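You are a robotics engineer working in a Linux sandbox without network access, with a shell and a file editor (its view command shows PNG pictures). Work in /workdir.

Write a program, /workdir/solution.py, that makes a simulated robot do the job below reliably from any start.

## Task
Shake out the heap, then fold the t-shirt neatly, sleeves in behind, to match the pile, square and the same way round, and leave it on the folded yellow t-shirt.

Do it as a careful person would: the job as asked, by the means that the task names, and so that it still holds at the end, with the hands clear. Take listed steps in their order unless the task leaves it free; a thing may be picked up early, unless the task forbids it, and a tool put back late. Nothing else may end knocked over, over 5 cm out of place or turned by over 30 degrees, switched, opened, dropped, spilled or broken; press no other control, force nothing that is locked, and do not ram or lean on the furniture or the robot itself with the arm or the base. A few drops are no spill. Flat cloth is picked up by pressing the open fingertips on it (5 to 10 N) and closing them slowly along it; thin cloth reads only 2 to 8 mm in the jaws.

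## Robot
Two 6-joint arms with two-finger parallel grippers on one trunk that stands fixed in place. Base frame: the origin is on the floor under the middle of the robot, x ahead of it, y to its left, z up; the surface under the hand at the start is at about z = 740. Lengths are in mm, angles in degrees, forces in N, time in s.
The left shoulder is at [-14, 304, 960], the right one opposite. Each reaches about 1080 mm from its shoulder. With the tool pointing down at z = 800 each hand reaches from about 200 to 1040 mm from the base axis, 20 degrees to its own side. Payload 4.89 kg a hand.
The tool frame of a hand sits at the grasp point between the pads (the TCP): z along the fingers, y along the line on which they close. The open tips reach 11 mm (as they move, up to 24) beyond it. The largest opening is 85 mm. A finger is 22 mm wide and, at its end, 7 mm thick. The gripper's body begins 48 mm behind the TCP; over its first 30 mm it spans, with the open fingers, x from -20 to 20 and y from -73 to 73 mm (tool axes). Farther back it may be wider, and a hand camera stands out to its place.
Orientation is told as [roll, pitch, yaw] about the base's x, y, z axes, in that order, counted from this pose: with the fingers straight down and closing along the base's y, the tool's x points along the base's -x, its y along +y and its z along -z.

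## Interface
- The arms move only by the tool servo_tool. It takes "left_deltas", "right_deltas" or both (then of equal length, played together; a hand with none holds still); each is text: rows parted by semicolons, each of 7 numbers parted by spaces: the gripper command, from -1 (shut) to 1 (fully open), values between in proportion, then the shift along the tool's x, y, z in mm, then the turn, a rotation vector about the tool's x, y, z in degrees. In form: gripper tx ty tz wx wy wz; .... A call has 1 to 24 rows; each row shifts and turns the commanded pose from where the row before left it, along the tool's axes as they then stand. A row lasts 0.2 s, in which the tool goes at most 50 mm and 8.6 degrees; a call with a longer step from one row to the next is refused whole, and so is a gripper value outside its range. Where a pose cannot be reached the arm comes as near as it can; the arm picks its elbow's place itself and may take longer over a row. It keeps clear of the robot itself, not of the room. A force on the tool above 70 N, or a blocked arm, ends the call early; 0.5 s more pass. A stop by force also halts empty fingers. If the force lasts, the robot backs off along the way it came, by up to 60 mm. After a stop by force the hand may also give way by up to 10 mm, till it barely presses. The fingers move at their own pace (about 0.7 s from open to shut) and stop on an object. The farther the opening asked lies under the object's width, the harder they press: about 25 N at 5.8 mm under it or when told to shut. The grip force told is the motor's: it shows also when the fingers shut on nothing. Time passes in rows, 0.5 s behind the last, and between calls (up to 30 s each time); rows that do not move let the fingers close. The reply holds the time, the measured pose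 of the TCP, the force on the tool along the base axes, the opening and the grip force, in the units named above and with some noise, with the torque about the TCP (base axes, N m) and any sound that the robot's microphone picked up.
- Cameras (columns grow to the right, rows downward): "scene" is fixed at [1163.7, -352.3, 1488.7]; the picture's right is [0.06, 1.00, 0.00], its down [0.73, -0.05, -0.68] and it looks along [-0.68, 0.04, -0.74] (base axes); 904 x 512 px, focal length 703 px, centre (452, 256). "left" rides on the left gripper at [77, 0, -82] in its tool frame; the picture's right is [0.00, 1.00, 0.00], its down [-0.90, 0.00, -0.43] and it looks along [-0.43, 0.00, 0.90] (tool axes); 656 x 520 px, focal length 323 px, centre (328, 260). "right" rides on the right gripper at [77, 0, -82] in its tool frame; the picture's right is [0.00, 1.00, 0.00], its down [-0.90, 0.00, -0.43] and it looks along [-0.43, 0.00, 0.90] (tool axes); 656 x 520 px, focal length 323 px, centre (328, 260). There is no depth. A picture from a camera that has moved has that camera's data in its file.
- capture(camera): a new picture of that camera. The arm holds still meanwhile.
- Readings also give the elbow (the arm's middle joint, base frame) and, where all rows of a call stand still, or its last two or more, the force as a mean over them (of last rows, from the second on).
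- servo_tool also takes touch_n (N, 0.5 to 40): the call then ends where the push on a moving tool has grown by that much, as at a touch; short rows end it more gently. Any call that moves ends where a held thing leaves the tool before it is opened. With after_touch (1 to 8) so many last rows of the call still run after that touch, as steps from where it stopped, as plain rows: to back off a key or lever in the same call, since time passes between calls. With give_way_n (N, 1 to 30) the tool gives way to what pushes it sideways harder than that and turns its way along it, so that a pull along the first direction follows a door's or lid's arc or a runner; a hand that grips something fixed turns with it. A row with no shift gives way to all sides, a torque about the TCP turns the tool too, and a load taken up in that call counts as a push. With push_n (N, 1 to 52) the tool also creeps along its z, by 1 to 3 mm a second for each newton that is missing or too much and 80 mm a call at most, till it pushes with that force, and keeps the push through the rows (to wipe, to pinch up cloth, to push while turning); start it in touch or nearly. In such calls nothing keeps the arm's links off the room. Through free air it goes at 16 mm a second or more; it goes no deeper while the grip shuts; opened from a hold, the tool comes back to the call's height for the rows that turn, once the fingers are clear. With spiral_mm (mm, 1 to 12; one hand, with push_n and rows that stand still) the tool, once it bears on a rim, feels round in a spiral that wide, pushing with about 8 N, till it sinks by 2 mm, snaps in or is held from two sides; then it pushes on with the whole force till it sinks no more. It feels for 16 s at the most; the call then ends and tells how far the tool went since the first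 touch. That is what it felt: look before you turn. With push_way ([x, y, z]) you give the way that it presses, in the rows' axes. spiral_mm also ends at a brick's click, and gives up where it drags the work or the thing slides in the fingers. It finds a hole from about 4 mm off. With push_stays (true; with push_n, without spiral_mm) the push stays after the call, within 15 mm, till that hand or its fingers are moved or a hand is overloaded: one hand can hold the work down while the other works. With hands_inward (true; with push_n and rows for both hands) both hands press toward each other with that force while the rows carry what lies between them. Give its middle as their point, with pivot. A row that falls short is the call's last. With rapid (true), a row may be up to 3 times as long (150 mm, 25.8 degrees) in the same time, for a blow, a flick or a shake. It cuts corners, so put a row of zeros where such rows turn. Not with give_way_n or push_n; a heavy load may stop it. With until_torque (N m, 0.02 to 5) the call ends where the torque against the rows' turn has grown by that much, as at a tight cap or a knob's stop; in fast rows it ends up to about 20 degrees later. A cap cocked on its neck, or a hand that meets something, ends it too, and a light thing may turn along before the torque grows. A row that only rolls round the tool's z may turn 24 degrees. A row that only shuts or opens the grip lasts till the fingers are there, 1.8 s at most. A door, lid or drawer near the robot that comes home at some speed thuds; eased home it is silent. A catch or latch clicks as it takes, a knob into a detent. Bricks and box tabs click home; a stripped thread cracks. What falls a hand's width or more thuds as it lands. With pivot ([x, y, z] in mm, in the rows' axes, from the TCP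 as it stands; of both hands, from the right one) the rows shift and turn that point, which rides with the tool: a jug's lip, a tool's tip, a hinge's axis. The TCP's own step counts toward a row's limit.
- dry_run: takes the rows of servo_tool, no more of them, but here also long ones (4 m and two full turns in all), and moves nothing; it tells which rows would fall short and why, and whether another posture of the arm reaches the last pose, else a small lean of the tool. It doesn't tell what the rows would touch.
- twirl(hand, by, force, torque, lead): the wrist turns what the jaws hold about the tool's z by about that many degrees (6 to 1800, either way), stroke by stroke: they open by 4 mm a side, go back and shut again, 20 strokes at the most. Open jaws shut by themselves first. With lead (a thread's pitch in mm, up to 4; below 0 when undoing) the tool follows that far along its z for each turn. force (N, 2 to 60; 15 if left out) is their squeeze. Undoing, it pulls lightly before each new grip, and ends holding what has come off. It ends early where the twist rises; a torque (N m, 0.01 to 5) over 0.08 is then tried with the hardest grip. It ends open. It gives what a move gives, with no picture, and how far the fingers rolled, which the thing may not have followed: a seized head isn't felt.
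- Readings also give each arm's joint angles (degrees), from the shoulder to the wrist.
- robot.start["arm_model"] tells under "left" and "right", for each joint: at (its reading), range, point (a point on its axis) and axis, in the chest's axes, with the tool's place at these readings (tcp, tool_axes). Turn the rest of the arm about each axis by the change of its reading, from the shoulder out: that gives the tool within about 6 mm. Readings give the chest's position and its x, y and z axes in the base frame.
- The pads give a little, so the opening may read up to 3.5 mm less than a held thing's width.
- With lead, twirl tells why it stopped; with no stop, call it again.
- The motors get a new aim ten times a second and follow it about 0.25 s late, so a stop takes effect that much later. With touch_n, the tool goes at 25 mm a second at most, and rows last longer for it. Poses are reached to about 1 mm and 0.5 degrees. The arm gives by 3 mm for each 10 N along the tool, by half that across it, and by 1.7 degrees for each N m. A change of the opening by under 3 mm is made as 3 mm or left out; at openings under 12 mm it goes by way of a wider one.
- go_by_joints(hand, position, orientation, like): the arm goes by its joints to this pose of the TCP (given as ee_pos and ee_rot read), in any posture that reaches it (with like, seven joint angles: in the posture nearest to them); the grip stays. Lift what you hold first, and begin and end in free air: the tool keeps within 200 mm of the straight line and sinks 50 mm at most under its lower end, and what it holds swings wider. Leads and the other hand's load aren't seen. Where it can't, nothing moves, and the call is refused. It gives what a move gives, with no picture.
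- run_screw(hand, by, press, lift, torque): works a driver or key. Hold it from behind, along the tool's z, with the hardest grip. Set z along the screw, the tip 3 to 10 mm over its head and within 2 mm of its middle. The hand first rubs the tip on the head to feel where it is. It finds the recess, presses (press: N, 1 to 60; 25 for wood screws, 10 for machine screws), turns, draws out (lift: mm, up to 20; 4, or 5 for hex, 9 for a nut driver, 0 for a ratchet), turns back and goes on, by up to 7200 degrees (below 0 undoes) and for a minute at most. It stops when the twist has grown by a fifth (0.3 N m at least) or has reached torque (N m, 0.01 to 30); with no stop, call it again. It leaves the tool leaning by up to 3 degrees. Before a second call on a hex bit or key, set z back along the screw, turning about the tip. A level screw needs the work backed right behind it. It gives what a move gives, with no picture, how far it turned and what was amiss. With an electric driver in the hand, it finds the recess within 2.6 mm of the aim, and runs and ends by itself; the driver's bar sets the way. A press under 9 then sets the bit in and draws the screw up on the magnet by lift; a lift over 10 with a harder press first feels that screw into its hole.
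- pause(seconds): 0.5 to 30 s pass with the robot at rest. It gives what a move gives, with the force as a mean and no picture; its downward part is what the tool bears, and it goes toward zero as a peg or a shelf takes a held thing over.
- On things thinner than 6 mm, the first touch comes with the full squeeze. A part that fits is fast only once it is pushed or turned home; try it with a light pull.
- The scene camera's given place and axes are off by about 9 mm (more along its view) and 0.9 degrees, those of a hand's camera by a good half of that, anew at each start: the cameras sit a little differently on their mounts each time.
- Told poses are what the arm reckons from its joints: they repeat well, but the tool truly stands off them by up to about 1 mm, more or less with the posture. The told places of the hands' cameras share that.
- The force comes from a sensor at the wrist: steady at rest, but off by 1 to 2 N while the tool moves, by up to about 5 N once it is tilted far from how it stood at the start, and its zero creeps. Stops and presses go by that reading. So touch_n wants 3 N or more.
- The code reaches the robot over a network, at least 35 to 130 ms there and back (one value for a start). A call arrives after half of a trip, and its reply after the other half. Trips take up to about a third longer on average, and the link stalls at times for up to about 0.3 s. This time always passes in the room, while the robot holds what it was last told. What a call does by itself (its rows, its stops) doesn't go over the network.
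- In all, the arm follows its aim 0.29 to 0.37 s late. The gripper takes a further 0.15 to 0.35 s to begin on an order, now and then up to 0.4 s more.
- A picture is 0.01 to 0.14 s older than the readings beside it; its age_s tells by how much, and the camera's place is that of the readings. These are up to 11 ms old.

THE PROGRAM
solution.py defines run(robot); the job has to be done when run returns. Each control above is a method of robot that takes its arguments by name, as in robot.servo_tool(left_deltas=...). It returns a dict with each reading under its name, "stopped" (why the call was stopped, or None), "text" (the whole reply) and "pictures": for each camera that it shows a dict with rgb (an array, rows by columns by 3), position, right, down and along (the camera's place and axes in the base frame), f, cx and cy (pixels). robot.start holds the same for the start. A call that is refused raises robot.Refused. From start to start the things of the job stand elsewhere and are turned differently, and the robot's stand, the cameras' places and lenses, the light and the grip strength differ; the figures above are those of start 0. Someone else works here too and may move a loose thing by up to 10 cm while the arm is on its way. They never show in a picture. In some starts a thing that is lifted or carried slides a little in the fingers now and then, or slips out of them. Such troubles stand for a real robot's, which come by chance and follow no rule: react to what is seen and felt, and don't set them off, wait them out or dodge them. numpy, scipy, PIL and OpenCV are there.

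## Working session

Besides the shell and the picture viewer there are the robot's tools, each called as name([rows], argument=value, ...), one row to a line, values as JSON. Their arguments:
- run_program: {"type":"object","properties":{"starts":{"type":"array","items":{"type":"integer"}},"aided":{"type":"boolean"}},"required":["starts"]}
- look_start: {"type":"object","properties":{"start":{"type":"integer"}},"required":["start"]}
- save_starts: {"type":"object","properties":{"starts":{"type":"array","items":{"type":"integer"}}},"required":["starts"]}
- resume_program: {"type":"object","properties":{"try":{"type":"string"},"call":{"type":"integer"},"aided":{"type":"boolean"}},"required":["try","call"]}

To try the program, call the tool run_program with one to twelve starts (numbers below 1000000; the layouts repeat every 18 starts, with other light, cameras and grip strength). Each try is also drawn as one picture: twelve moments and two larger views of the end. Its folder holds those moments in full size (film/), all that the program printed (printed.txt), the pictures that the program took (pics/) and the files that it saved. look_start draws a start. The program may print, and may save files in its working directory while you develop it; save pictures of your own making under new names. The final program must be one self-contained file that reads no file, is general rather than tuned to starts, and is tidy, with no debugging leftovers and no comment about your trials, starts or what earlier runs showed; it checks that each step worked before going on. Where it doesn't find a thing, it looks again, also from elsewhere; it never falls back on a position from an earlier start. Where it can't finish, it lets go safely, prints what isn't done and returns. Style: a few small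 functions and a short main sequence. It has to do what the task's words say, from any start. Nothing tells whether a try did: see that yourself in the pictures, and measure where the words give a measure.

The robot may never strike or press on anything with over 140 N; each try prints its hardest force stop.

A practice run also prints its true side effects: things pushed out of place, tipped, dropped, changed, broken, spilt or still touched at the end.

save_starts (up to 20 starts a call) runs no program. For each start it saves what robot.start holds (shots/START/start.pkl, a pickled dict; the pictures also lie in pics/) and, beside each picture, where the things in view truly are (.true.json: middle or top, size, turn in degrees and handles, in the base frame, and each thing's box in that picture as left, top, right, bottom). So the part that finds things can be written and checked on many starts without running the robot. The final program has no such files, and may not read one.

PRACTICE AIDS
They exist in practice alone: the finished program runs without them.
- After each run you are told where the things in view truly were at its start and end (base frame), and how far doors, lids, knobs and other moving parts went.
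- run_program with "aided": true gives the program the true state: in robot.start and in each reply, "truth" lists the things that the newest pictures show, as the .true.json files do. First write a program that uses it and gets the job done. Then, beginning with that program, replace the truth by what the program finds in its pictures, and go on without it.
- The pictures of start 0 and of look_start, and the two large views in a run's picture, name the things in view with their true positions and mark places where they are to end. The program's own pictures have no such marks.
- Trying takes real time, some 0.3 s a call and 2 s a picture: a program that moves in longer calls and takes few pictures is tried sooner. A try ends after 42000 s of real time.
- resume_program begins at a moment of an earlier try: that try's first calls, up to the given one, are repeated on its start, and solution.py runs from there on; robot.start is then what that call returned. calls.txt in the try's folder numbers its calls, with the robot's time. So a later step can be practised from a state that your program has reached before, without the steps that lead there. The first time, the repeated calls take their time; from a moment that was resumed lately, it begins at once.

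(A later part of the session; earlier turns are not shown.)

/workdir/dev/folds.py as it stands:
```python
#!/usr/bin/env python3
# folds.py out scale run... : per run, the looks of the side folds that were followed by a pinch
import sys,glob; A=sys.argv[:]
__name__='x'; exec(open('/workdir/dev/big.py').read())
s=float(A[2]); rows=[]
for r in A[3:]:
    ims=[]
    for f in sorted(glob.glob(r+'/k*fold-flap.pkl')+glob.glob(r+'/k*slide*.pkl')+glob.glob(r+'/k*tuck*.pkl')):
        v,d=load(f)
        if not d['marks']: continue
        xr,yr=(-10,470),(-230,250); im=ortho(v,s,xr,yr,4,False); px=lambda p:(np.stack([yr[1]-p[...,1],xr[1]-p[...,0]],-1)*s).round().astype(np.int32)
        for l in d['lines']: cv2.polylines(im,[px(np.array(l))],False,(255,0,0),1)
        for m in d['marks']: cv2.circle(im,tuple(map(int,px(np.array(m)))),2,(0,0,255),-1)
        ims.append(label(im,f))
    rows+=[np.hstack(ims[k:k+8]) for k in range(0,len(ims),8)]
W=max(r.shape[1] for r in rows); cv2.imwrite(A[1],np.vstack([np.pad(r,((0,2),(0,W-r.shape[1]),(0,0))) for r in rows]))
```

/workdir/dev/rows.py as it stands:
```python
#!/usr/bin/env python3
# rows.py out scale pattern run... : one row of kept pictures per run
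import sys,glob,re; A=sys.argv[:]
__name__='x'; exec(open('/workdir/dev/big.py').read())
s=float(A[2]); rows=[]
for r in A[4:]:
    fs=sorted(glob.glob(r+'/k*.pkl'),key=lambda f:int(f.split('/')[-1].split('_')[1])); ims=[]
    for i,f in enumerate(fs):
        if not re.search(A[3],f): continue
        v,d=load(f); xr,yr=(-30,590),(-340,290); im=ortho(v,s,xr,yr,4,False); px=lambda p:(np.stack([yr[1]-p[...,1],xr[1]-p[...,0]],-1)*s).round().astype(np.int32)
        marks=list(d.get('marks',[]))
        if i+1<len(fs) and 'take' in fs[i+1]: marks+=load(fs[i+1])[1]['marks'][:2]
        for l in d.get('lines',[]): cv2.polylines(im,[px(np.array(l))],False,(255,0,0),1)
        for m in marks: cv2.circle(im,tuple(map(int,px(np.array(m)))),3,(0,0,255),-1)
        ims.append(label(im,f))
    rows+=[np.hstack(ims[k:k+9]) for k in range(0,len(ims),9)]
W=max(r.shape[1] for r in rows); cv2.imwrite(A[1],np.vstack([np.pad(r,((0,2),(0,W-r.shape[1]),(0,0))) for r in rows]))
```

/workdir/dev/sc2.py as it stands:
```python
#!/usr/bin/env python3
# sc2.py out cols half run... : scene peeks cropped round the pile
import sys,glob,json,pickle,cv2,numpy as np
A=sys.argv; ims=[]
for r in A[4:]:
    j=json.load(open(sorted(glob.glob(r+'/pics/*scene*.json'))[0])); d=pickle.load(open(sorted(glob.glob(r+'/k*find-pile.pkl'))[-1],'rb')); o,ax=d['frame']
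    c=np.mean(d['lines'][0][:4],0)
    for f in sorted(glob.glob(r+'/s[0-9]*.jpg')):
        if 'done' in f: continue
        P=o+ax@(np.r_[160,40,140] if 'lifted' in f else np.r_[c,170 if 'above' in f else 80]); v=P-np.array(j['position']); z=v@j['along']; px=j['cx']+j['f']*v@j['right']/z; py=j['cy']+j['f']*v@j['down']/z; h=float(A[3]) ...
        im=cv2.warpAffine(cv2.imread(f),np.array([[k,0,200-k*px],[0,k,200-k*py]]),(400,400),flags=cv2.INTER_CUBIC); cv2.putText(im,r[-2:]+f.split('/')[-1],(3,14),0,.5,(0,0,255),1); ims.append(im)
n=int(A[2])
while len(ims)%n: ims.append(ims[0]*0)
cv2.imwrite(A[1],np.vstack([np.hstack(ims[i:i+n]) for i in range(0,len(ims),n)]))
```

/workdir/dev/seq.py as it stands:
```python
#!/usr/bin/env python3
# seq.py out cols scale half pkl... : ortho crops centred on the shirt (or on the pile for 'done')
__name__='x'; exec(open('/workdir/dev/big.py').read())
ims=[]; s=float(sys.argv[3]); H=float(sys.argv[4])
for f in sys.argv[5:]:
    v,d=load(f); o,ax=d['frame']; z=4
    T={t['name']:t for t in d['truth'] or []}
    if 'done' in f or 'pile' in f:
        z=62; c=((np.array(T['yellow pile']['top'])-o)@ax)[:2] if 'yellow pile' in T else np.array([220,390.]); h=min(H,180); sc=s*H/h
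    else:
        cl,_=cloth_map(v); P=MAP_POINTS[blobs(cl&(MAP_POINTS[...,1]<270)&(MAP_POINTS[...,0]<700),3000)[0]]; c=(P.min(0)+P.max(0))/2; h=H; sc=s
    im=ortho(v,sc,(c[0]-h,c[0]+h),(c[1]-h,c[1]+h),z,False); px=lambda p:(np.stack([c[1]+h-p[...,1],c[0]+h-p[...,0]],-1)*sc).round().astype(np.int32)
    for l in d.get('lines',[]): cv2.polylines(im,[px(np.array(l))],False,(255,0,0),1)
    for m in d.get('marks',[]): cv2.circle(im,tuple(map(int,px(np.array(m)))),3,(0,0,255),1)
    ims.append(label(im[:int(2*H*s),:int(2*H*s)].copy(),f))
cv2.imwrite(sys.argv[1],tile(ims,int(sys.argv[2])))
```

View /workdir/dev/v.png

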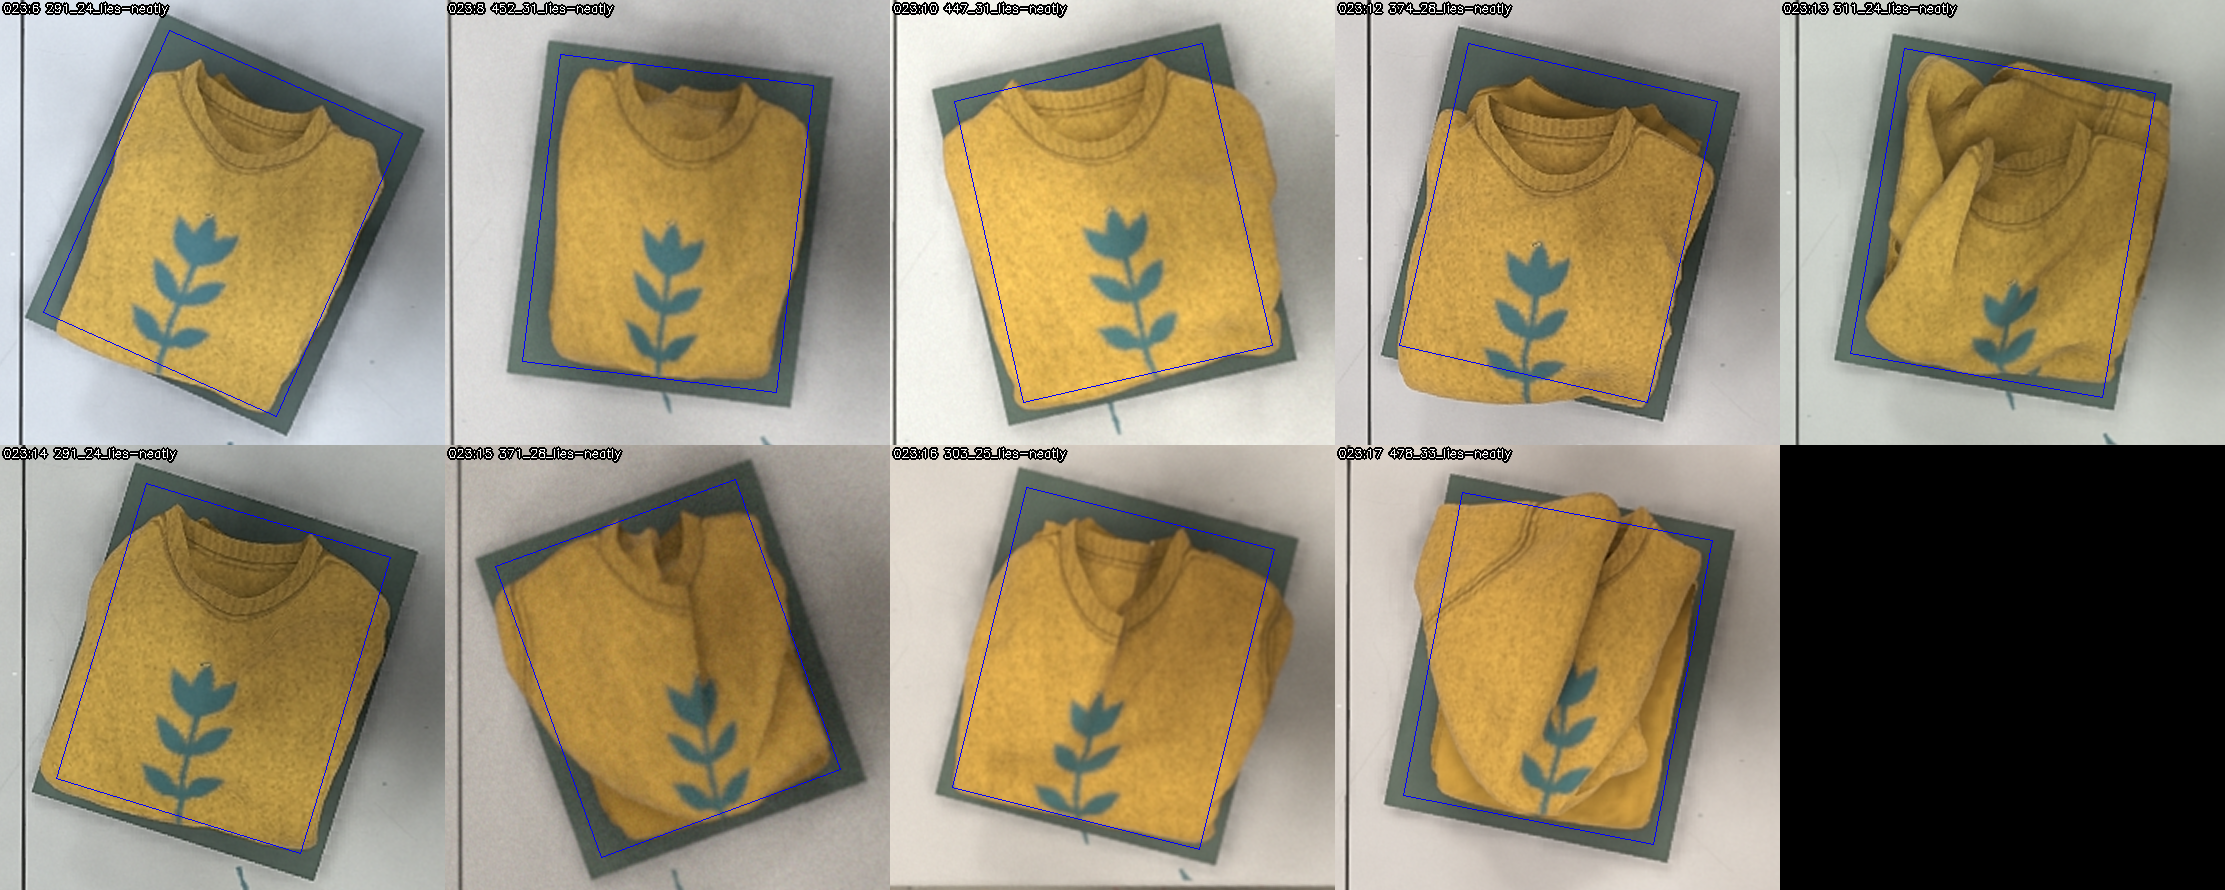

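```bash
cd /workdir && grep -h VARIANT runs/023_start{6,7,8,9,10,11,12,13,14,15,16,17}/log.txt; python3 dev/seq.py dev/v.png 5 1.1 150 runs/023_start{6,8,10,12,13,14,15,16,17}/k*see-packet.pkl; python3 dev/folds.py dev/v2.png 0.6 runs/023_start{6,8,9,10,12}; python3 dev/folds.py dev/v3.png 0.6 runs/023_start{13,14,15,16,17}
```

```text
VARIANT sleeve -1 66
VARIANT underarm -1 96
VARIANT sleeve 1 one
VARIANT underarm 1 66
VARIANT sleeve -1 96
VARIANT underarm -1 66
VARIANT sleeve 1 66
VARIANT underarm 1 96
VARIANT sleeve -1 66
VARIANT underarm -1 one
VARIANT sleeve 1 96
VARIANT underarm 1 one
```

View /workdir/dev/v.png

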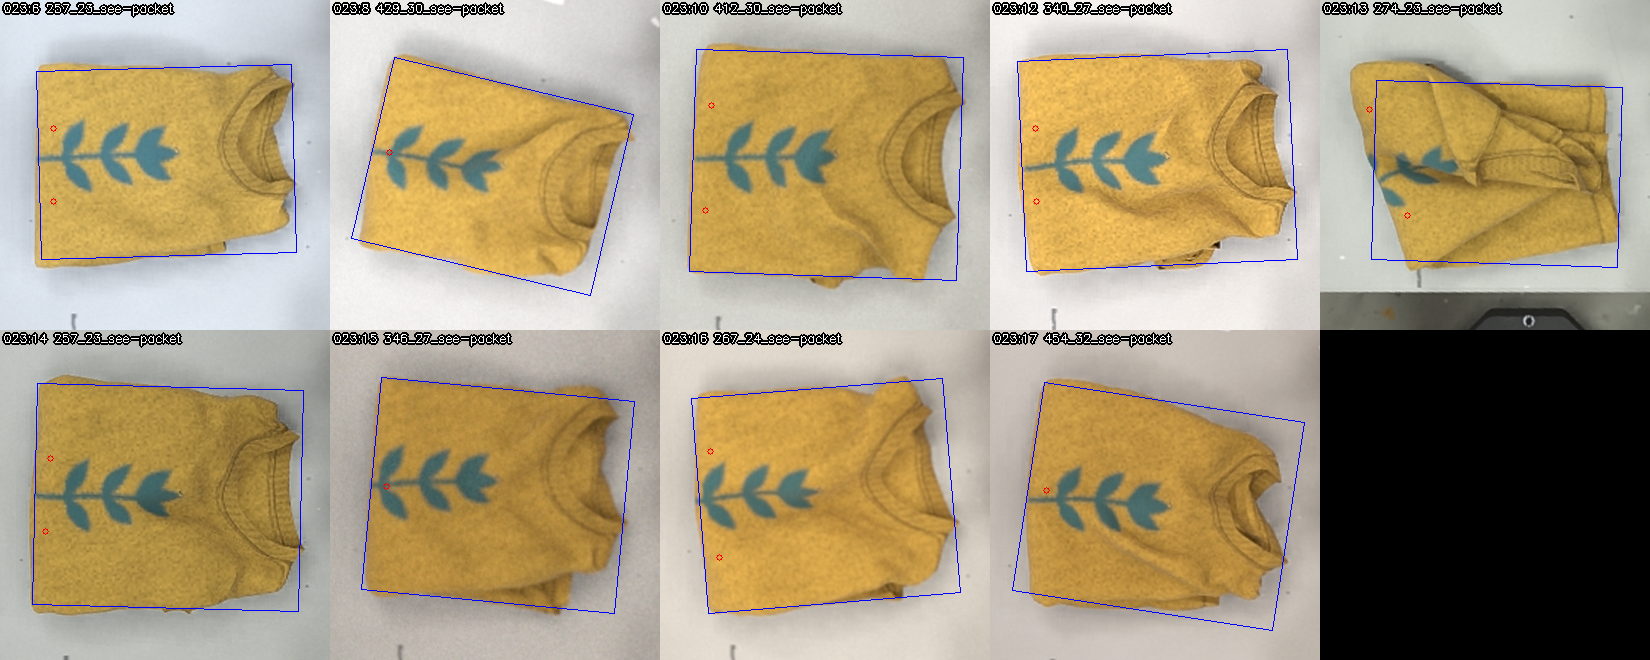

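View /workdir/dev/v2.png

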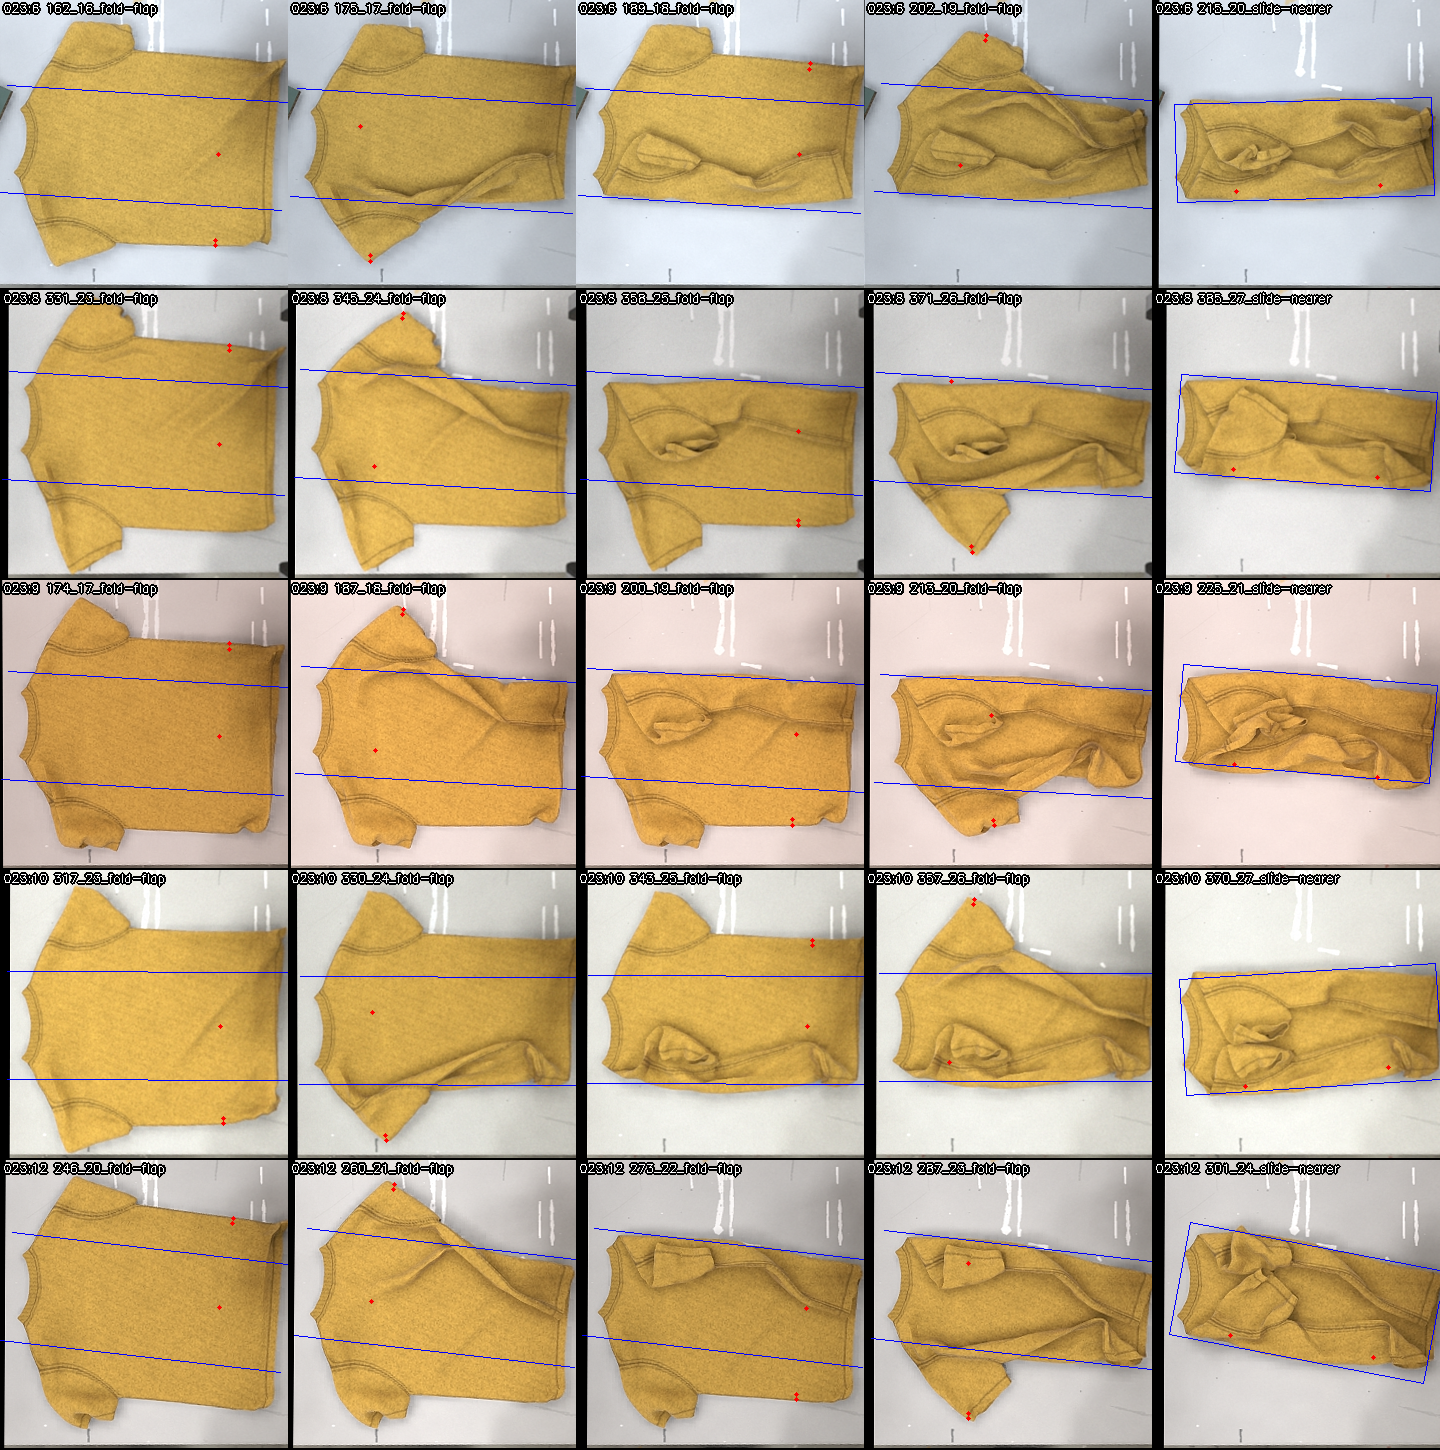

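View /workdir/dev/v3.png

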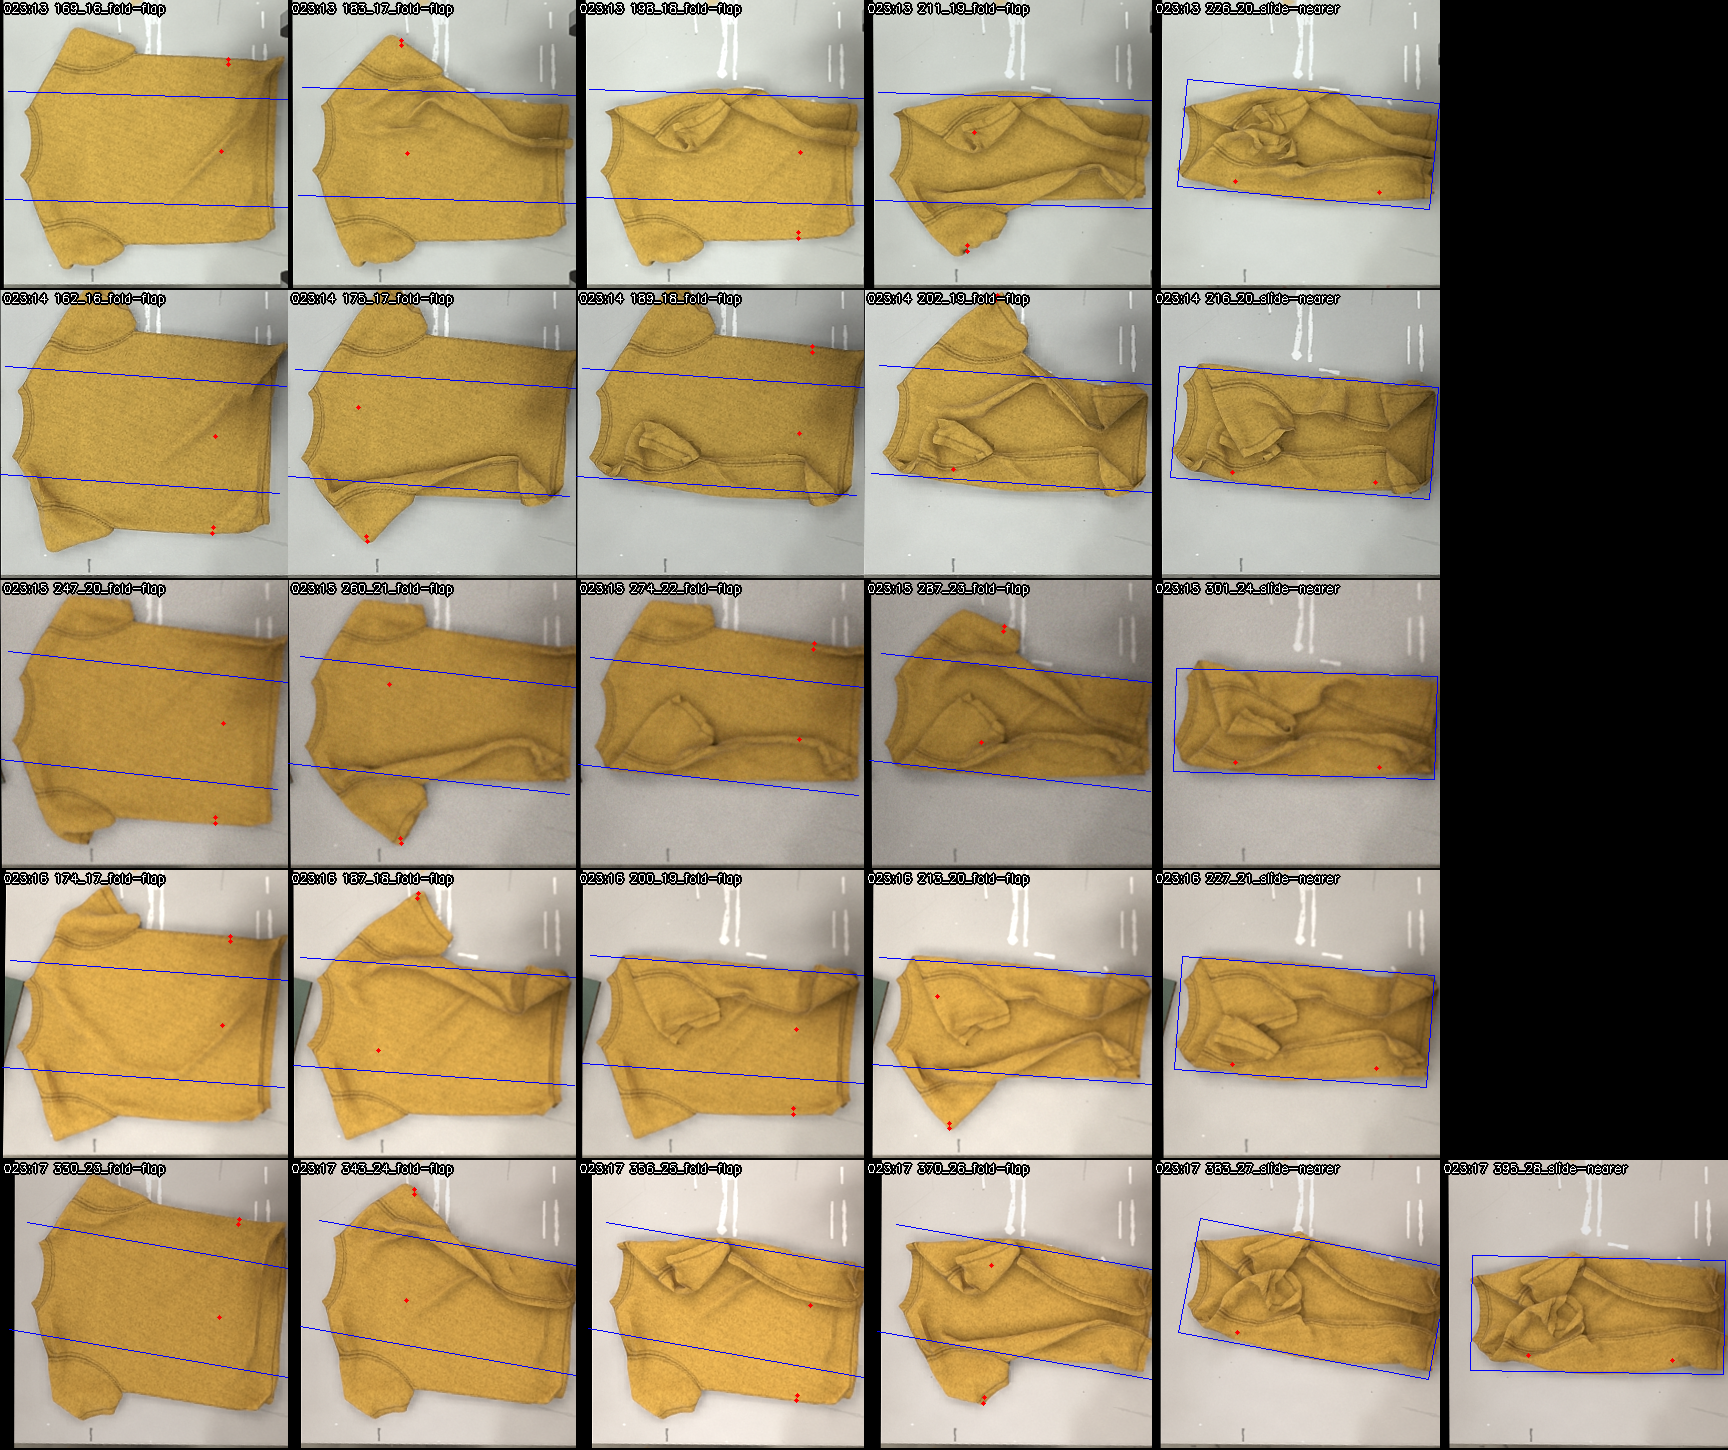

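```bash
cd /workdir && python3 dev/sc2.py dev/v.png 6 170 runs/023_start{6,10,12,14,16,8}; python3 dev/rows.py dev/v2.png 0.3 "spread" runs/023_start{7,11,8,10,17,12,15}; cat src/d_spread.py
```

```text
# ---------------------------------------------------------------- handling cloth
YAW_RANGE = (-125.0, 115.0)
LOW = 35.0


def grip(a, hand, xy, along):
    """The tool's rotation for a pinch whose ridge runs along this heading, as far as the arm allows."""
    point = at(xy, 20)
    if hand == "right":
        options = [y for y in wrap(along, 180) + np.array([-180, 0, 180]) if YAW_RANGE[0] <= y <= YAW_RANGE[1]]
        return a.pose(hand, point, min(options, key=lambda y: abs(y + 15)))[1]
    toward = a.toward(hand, point)
    yaw = toward + np.clip(wrap(along - toward, 180), -15, 15 if xy[1] > 60 or not a.wide else 0)
    return tool(yaw, next((t for t in np.arange(a.lean(hand, point), 54, 2) if a.reaches(hand, point, tool(yaw, t))), 54))


def corner_pick(a, hand, shirt, tip, bite):
    """Where and how to pinch this corner of the cloth."""
    inward, spots = shirt.inward(tip), shirt.grippable
    spot = spots[np.argmin(np.linalg.norm(spots - tip - bite * inward, axis=1) + 2 * np.maximum(values_at(shirt.depth, spots), -6))]
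    return spot, grip(a, hand, spot, heading(inward))


def tips_at(xy, z, rotation, opening=SHUT):
    """The pose with the fingertips' middle over this place and their lowest corner at this height."""
    return at(xy, z + 11 * abs(rotation[2, 0]) + opening / 2 * abs(rotation[2, 1])) - tip_reach(opening) * rotation[:, 2], rotation


def carry_at(a, hand, xy, z, yaw=None):
    return tips_at(xy, z, a.pose(hand, at(xy, z + 20), yaw)[1])


def pinch(a, picks, opening=45.0, level=0.0):
    """Press the open fingertips on the cloth and shut them; picks maps a hand to its place and rotation."""
    def pose(hand, z):
        return tips_at(picks[hand][0], z, picks[hand][1], opening)
    a.must({**{h: (*pose(h, level + 70), opening) for h in picks}, "step": FAST},
           {**{h: pose(h, level + 13) for h in picks}, "step": 30})
    for hand in picks:
        a.go({hand: pose(hand, level - 18)}, step=5, touch_n=5)
    press = {h: (a.pos(h) - UP * (1 + 0.35 * opening * abs(picks[h][1][2, 1])),) for h in picks}
    a.go(press, {h: (None, None, SHUT) for h in picks})
    if min(map(a.width, picks)) < 1.0:
        release(a, *picks)
        raise Missed("the fingers closed on nothing")


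def check_hold(a, *hands):
    if min(map(a.width, hands)) < 0.6:
        raise Trouble("the cloth slipped out of a hand")


def release(a, *hands, opening=50.0):
    a.go({h: (None, None, opening) for h in hands})
    a.go({h: (a.pos(h) - 25 * a.rot(h)[:, 2] + UP * 50,) for h in hands})


def let_go(a):
    """Lower what the hands hold onto the table."""
    held = [h for h in HANDS if a.opening[h] < 15]
    if held:
        inward = np.array([max(0, 130 - min(a.pos(h)[0] for h in held)), 0, 0])
        a.go({h: a.pose(h, a.pos(h) + inward, a.yaw(h)) for h in held})
        a.go({h: (at(a.pos(h), min(a.pos(h)[2], 100)),) for h in held})
        release(a, *held)


def until_gripped(step, *arguments):
    """Do a step that looks and then pinches, with a deeper bite each time that the pinch comes up empty."""
    for deeper in (0, 7, 14):
        try:
            return step(*arguments, deeper)
        except Missed:
            continue
    raise Trouble("the fingers got no hold of the cloth")


# ---------------------------------------------------------------- spreading the shirt
LONG_LINE = -28.0  # the heading from the left hand to the right one while they are far apart


def shake_out(a, pick, level=0.0):
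    """Hang the shirt from one point, shake it, and trail it over the table to where the left hand reaches."""
    foot, head = np.array([435.0, -265.0]), np.array([125.0, 160.0])
    pinch(a, {"right": pick}, level=level)
    here, yaw = a.pos("right"), a.yaw("right")
    top = a.pose("right", at(foot, 640), yaw)[1]
    a.must({"right": (here + UP * 40,), "step": 25},
           {"right": a.pose("right", at(0.6 * here[:2] + 0.4 * foot, 400), yaw), "step": 70}, {"right": (at(foot, 570), top), "step": 70},
           *[{"right": (at(foot, z),), "step": 140} for z in (520, 640, 520, 640)], {"right": (at(foot, 525),), "step": 50})
    check_hold(a, "right")
    a.must({"right": a.pose("right", at(head - 25 * unit(head - foot), LOW + 5), yaw), "step": 70},
           {"right": (at(head, LOW),), "step": 25})
    release(a, "right")
    return head


def drag(a, pick, goal):
    pinch(a, {"right": pick})
    a.must({"right": (at(pick[0] + 8 * unit(goal - pick[0]), LOW),), "step": 12},
           {"right": a.pose("right", at(goal, LOW), a.yaw("right")), "step": 35})
    release(a, "right")


def by_hand(tips):
    """Two corners, the left hand's first."""
    return sorted(tips, key=lambda p: p @ way(-35))


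def left_can_take(a, picks):
    spot, rotation = picks["left"]
    return (spot[1] > -195 and a.reaches("left", at(spot, 20), rotation)
            and a.can(*[{h: tips_at(xy, z, r) for h, (xy, r) in picks.items()} for z in (70, -8)]))


def take_two(a, pile, shirt, tips, bite):
    """Pinch two corners; the right hand first draws the nearer one to where the left hand reaches."""
    for _ in range(3):
        tips = by_hand(tips)
        picks = {h: corner_pick(a, h, shirt, tip, bite) for h, tip in zip(HANDS, tips)}
        if left_can_take(a, picks):
            pinch(a, picks)
            return Hold(a)
        spot = picks["left"][0]
        y = np.clip(spot[1] - 0.3 * max(spot[0] - 100, 0), -120, 150)
        goal = np.array([np.interp(y, (-120, 150), (50, 135)), y])
        span, middle = np.linalg.norm(tips[1] - tips[0]), shirt.middle
        drag(a, corner_pick(a, "right", shirt, tips[0], bite), goal)
        shirt = see_shirt(a, pile)
        first = goal + tips[0] - spot
        second = first + unit(tips[1] - first) * min(span, np.linalg.norm(tips[1] - first))
        tips = [shirt.corner_near(new, unit(old - middle)) for new, old in zip((first, second), tips)]
    raise Trouble("the left hand does not reach the t-shirt")


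class Hold:
    """Both hands hold the cloth; a stop is given by the left hand's place and the line to the right one."""

    def __init__(self, a):
        gap = a.pos("right") - a.pos("left")
        self.a, self.line, self.span = a, heading(gap), np.linalg.norm(gap)
        self.twist = a.yaw("right") - self.line

    def stop(self, xy, z, line, span=None, **more):
        far = at(xy + way(line) * (span or self.span), z)
        return {"left": self.a.pose("left", at(xy, z)),
                "right": self.a.pose("right", far, np.clip(line + self.twist, *YAW_RANGE)), **more}

    def stretch_and_shake(self, xy, z, line, most):
        a, self.span = self.a, min(self.span, most - 50)
        a.must({**{h: (a.pos(h) + UP * 40,) for h in HANDS}, "step": 25},
               self.stop((a.pos("left")[:2] + xy) / 2, z / 2 + 60, (self.line + line) / 2, step=60), self.stop(xy, z, line, step=60))
        a.go(self.stop(xy, z, line, most), step=8, touch_n=3.0)
        self.line, self.span = line, np.linalg.norm(a.pos("right") - a.pos("left")) - 8
        a.must(*[self.stop(xy, z + dz, line, self.span - 10, step=140) for dz in (80, -20, 80)], self.stop(xy, z, line, step=40))
        check_hold(a, *HANDS)

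    def lay(self, start, end, z):
        """Lower the hanging cloth along a slope, so that it trails flat behind the hands."""
        a, line, end = self.a, self.line, np.array(end, float)
        starts = [np.add(start, (shift, shift / 2)) for shift in (0, 12, 24, 36)]
        start = next((xy for xy in starts if a.can(self.stop(xy, z, line))), starts[0])
        run = end - start - 20 * unit(end - start)
        drop = min(z - LOW - 6, 0.9 * np.linalg.norm(run))
        a.must(self.stop(start, z, line, step=30), {"rows": 4},
               *[self.stop(start + run * k, z - drop * k, line, rows=2, step=140) for k in (1 / 3, 2 / 3, 1)],
               self.stop(end, LOW, line))
        release(a, *HANDS)
        return end


def lay_by_corners(a, pile, shirt, tips, bite):
    """Stretch the shirt between two corners and lay it down; gives the left hand's last place."""
    hold = take_two(a, pile, shirt, tips, bite)
    hold.stretch_and_shake(np.array([25.0, 40.0]), 430, LONG_LINE, 545)
    return hold.lay((-10, -80), (92, np.clip(MAP_POINTS[pile.mask][:, 1].min() - 75, 160, 195)), 355)


def lay_by_hem(a, pile, shirt, tips, bite):
    """Hang the shirt from its hem and lay it down with the collar to the left; gives the left hand's last place."""
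    hold = take_two(a, pile, shirt, tips, bite + 6)
    hold.stretch_and_shake(np.array([100.0, 190.0]), 470, -8, 318)
    return hold.lay((114, 290), (64, -160), 425)


def will_lie_on_front(shirt, tips):
    """That depends on which side of the shirt the left hand takes."""
    left, right = by_hand(tips)
    return (way(heading(right - left) + 90) @ shirt.up > 0) != shirt.shows_front()


def spread(a, pile, rounds=20):
    """Shake the shirt from ever better corners until its hem shows and it can be laid flat on its front."""
    anchor, shakes, bite, collar = None, 0, 13.0, (0, 0)
    for _ in range(rounds):
        a.wide, shirt = True, see_shirt(a, pile, collar=collar)
        if anchor is not None and shirt.lies_flat() and shirt.up[1] > 0.95 and not shirt.shows_front():
            return shirt
        tips = shirt.hem_corners() if shirt.shows_hem() else shirt.sleeve_tips() if shirt.shows_neck() else None
        tail = by_hand(tips)[1] if tips else shirt.farthest(shirt.middle if anchor is None else anchor)
        head = tail if anchor is None else shirt.corner_near(anchor, unit(anchor - tail))
        try:
            if tips and (will_lie_on_front(shirt, tips) or not shirt.shows_hem() and shirt.area < 115000):
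                lay = lay_by_hem if shirt.shows_hem() else lay_by_corners
                anchor, shakes, collar = lay(a, pile, shirt, tips, bite), 0, way(LONG_LINE + 90)
            elif shakes and not tips and np.linalg.norm(tail - head) > 470 - 15 * shakes:
                anchor, shakes, collar = lay_by_corners(a, pile, shirt, [head, tail], bite), 0, (0, 0)
            else:
                anchor, shakes, collar = shake_out(a, corner_pick(a, "right", shirt, tail, bite)), shakes + 1, (0, 0)
            bite = 13.0
        except Missed:
            bite += 6.0
        except Trouble:
            let_go(a)
            anchor, shakes, collar = None, 0, (0, 0)
    raise Trouble("the t-shirt did not come to lie flat")
```

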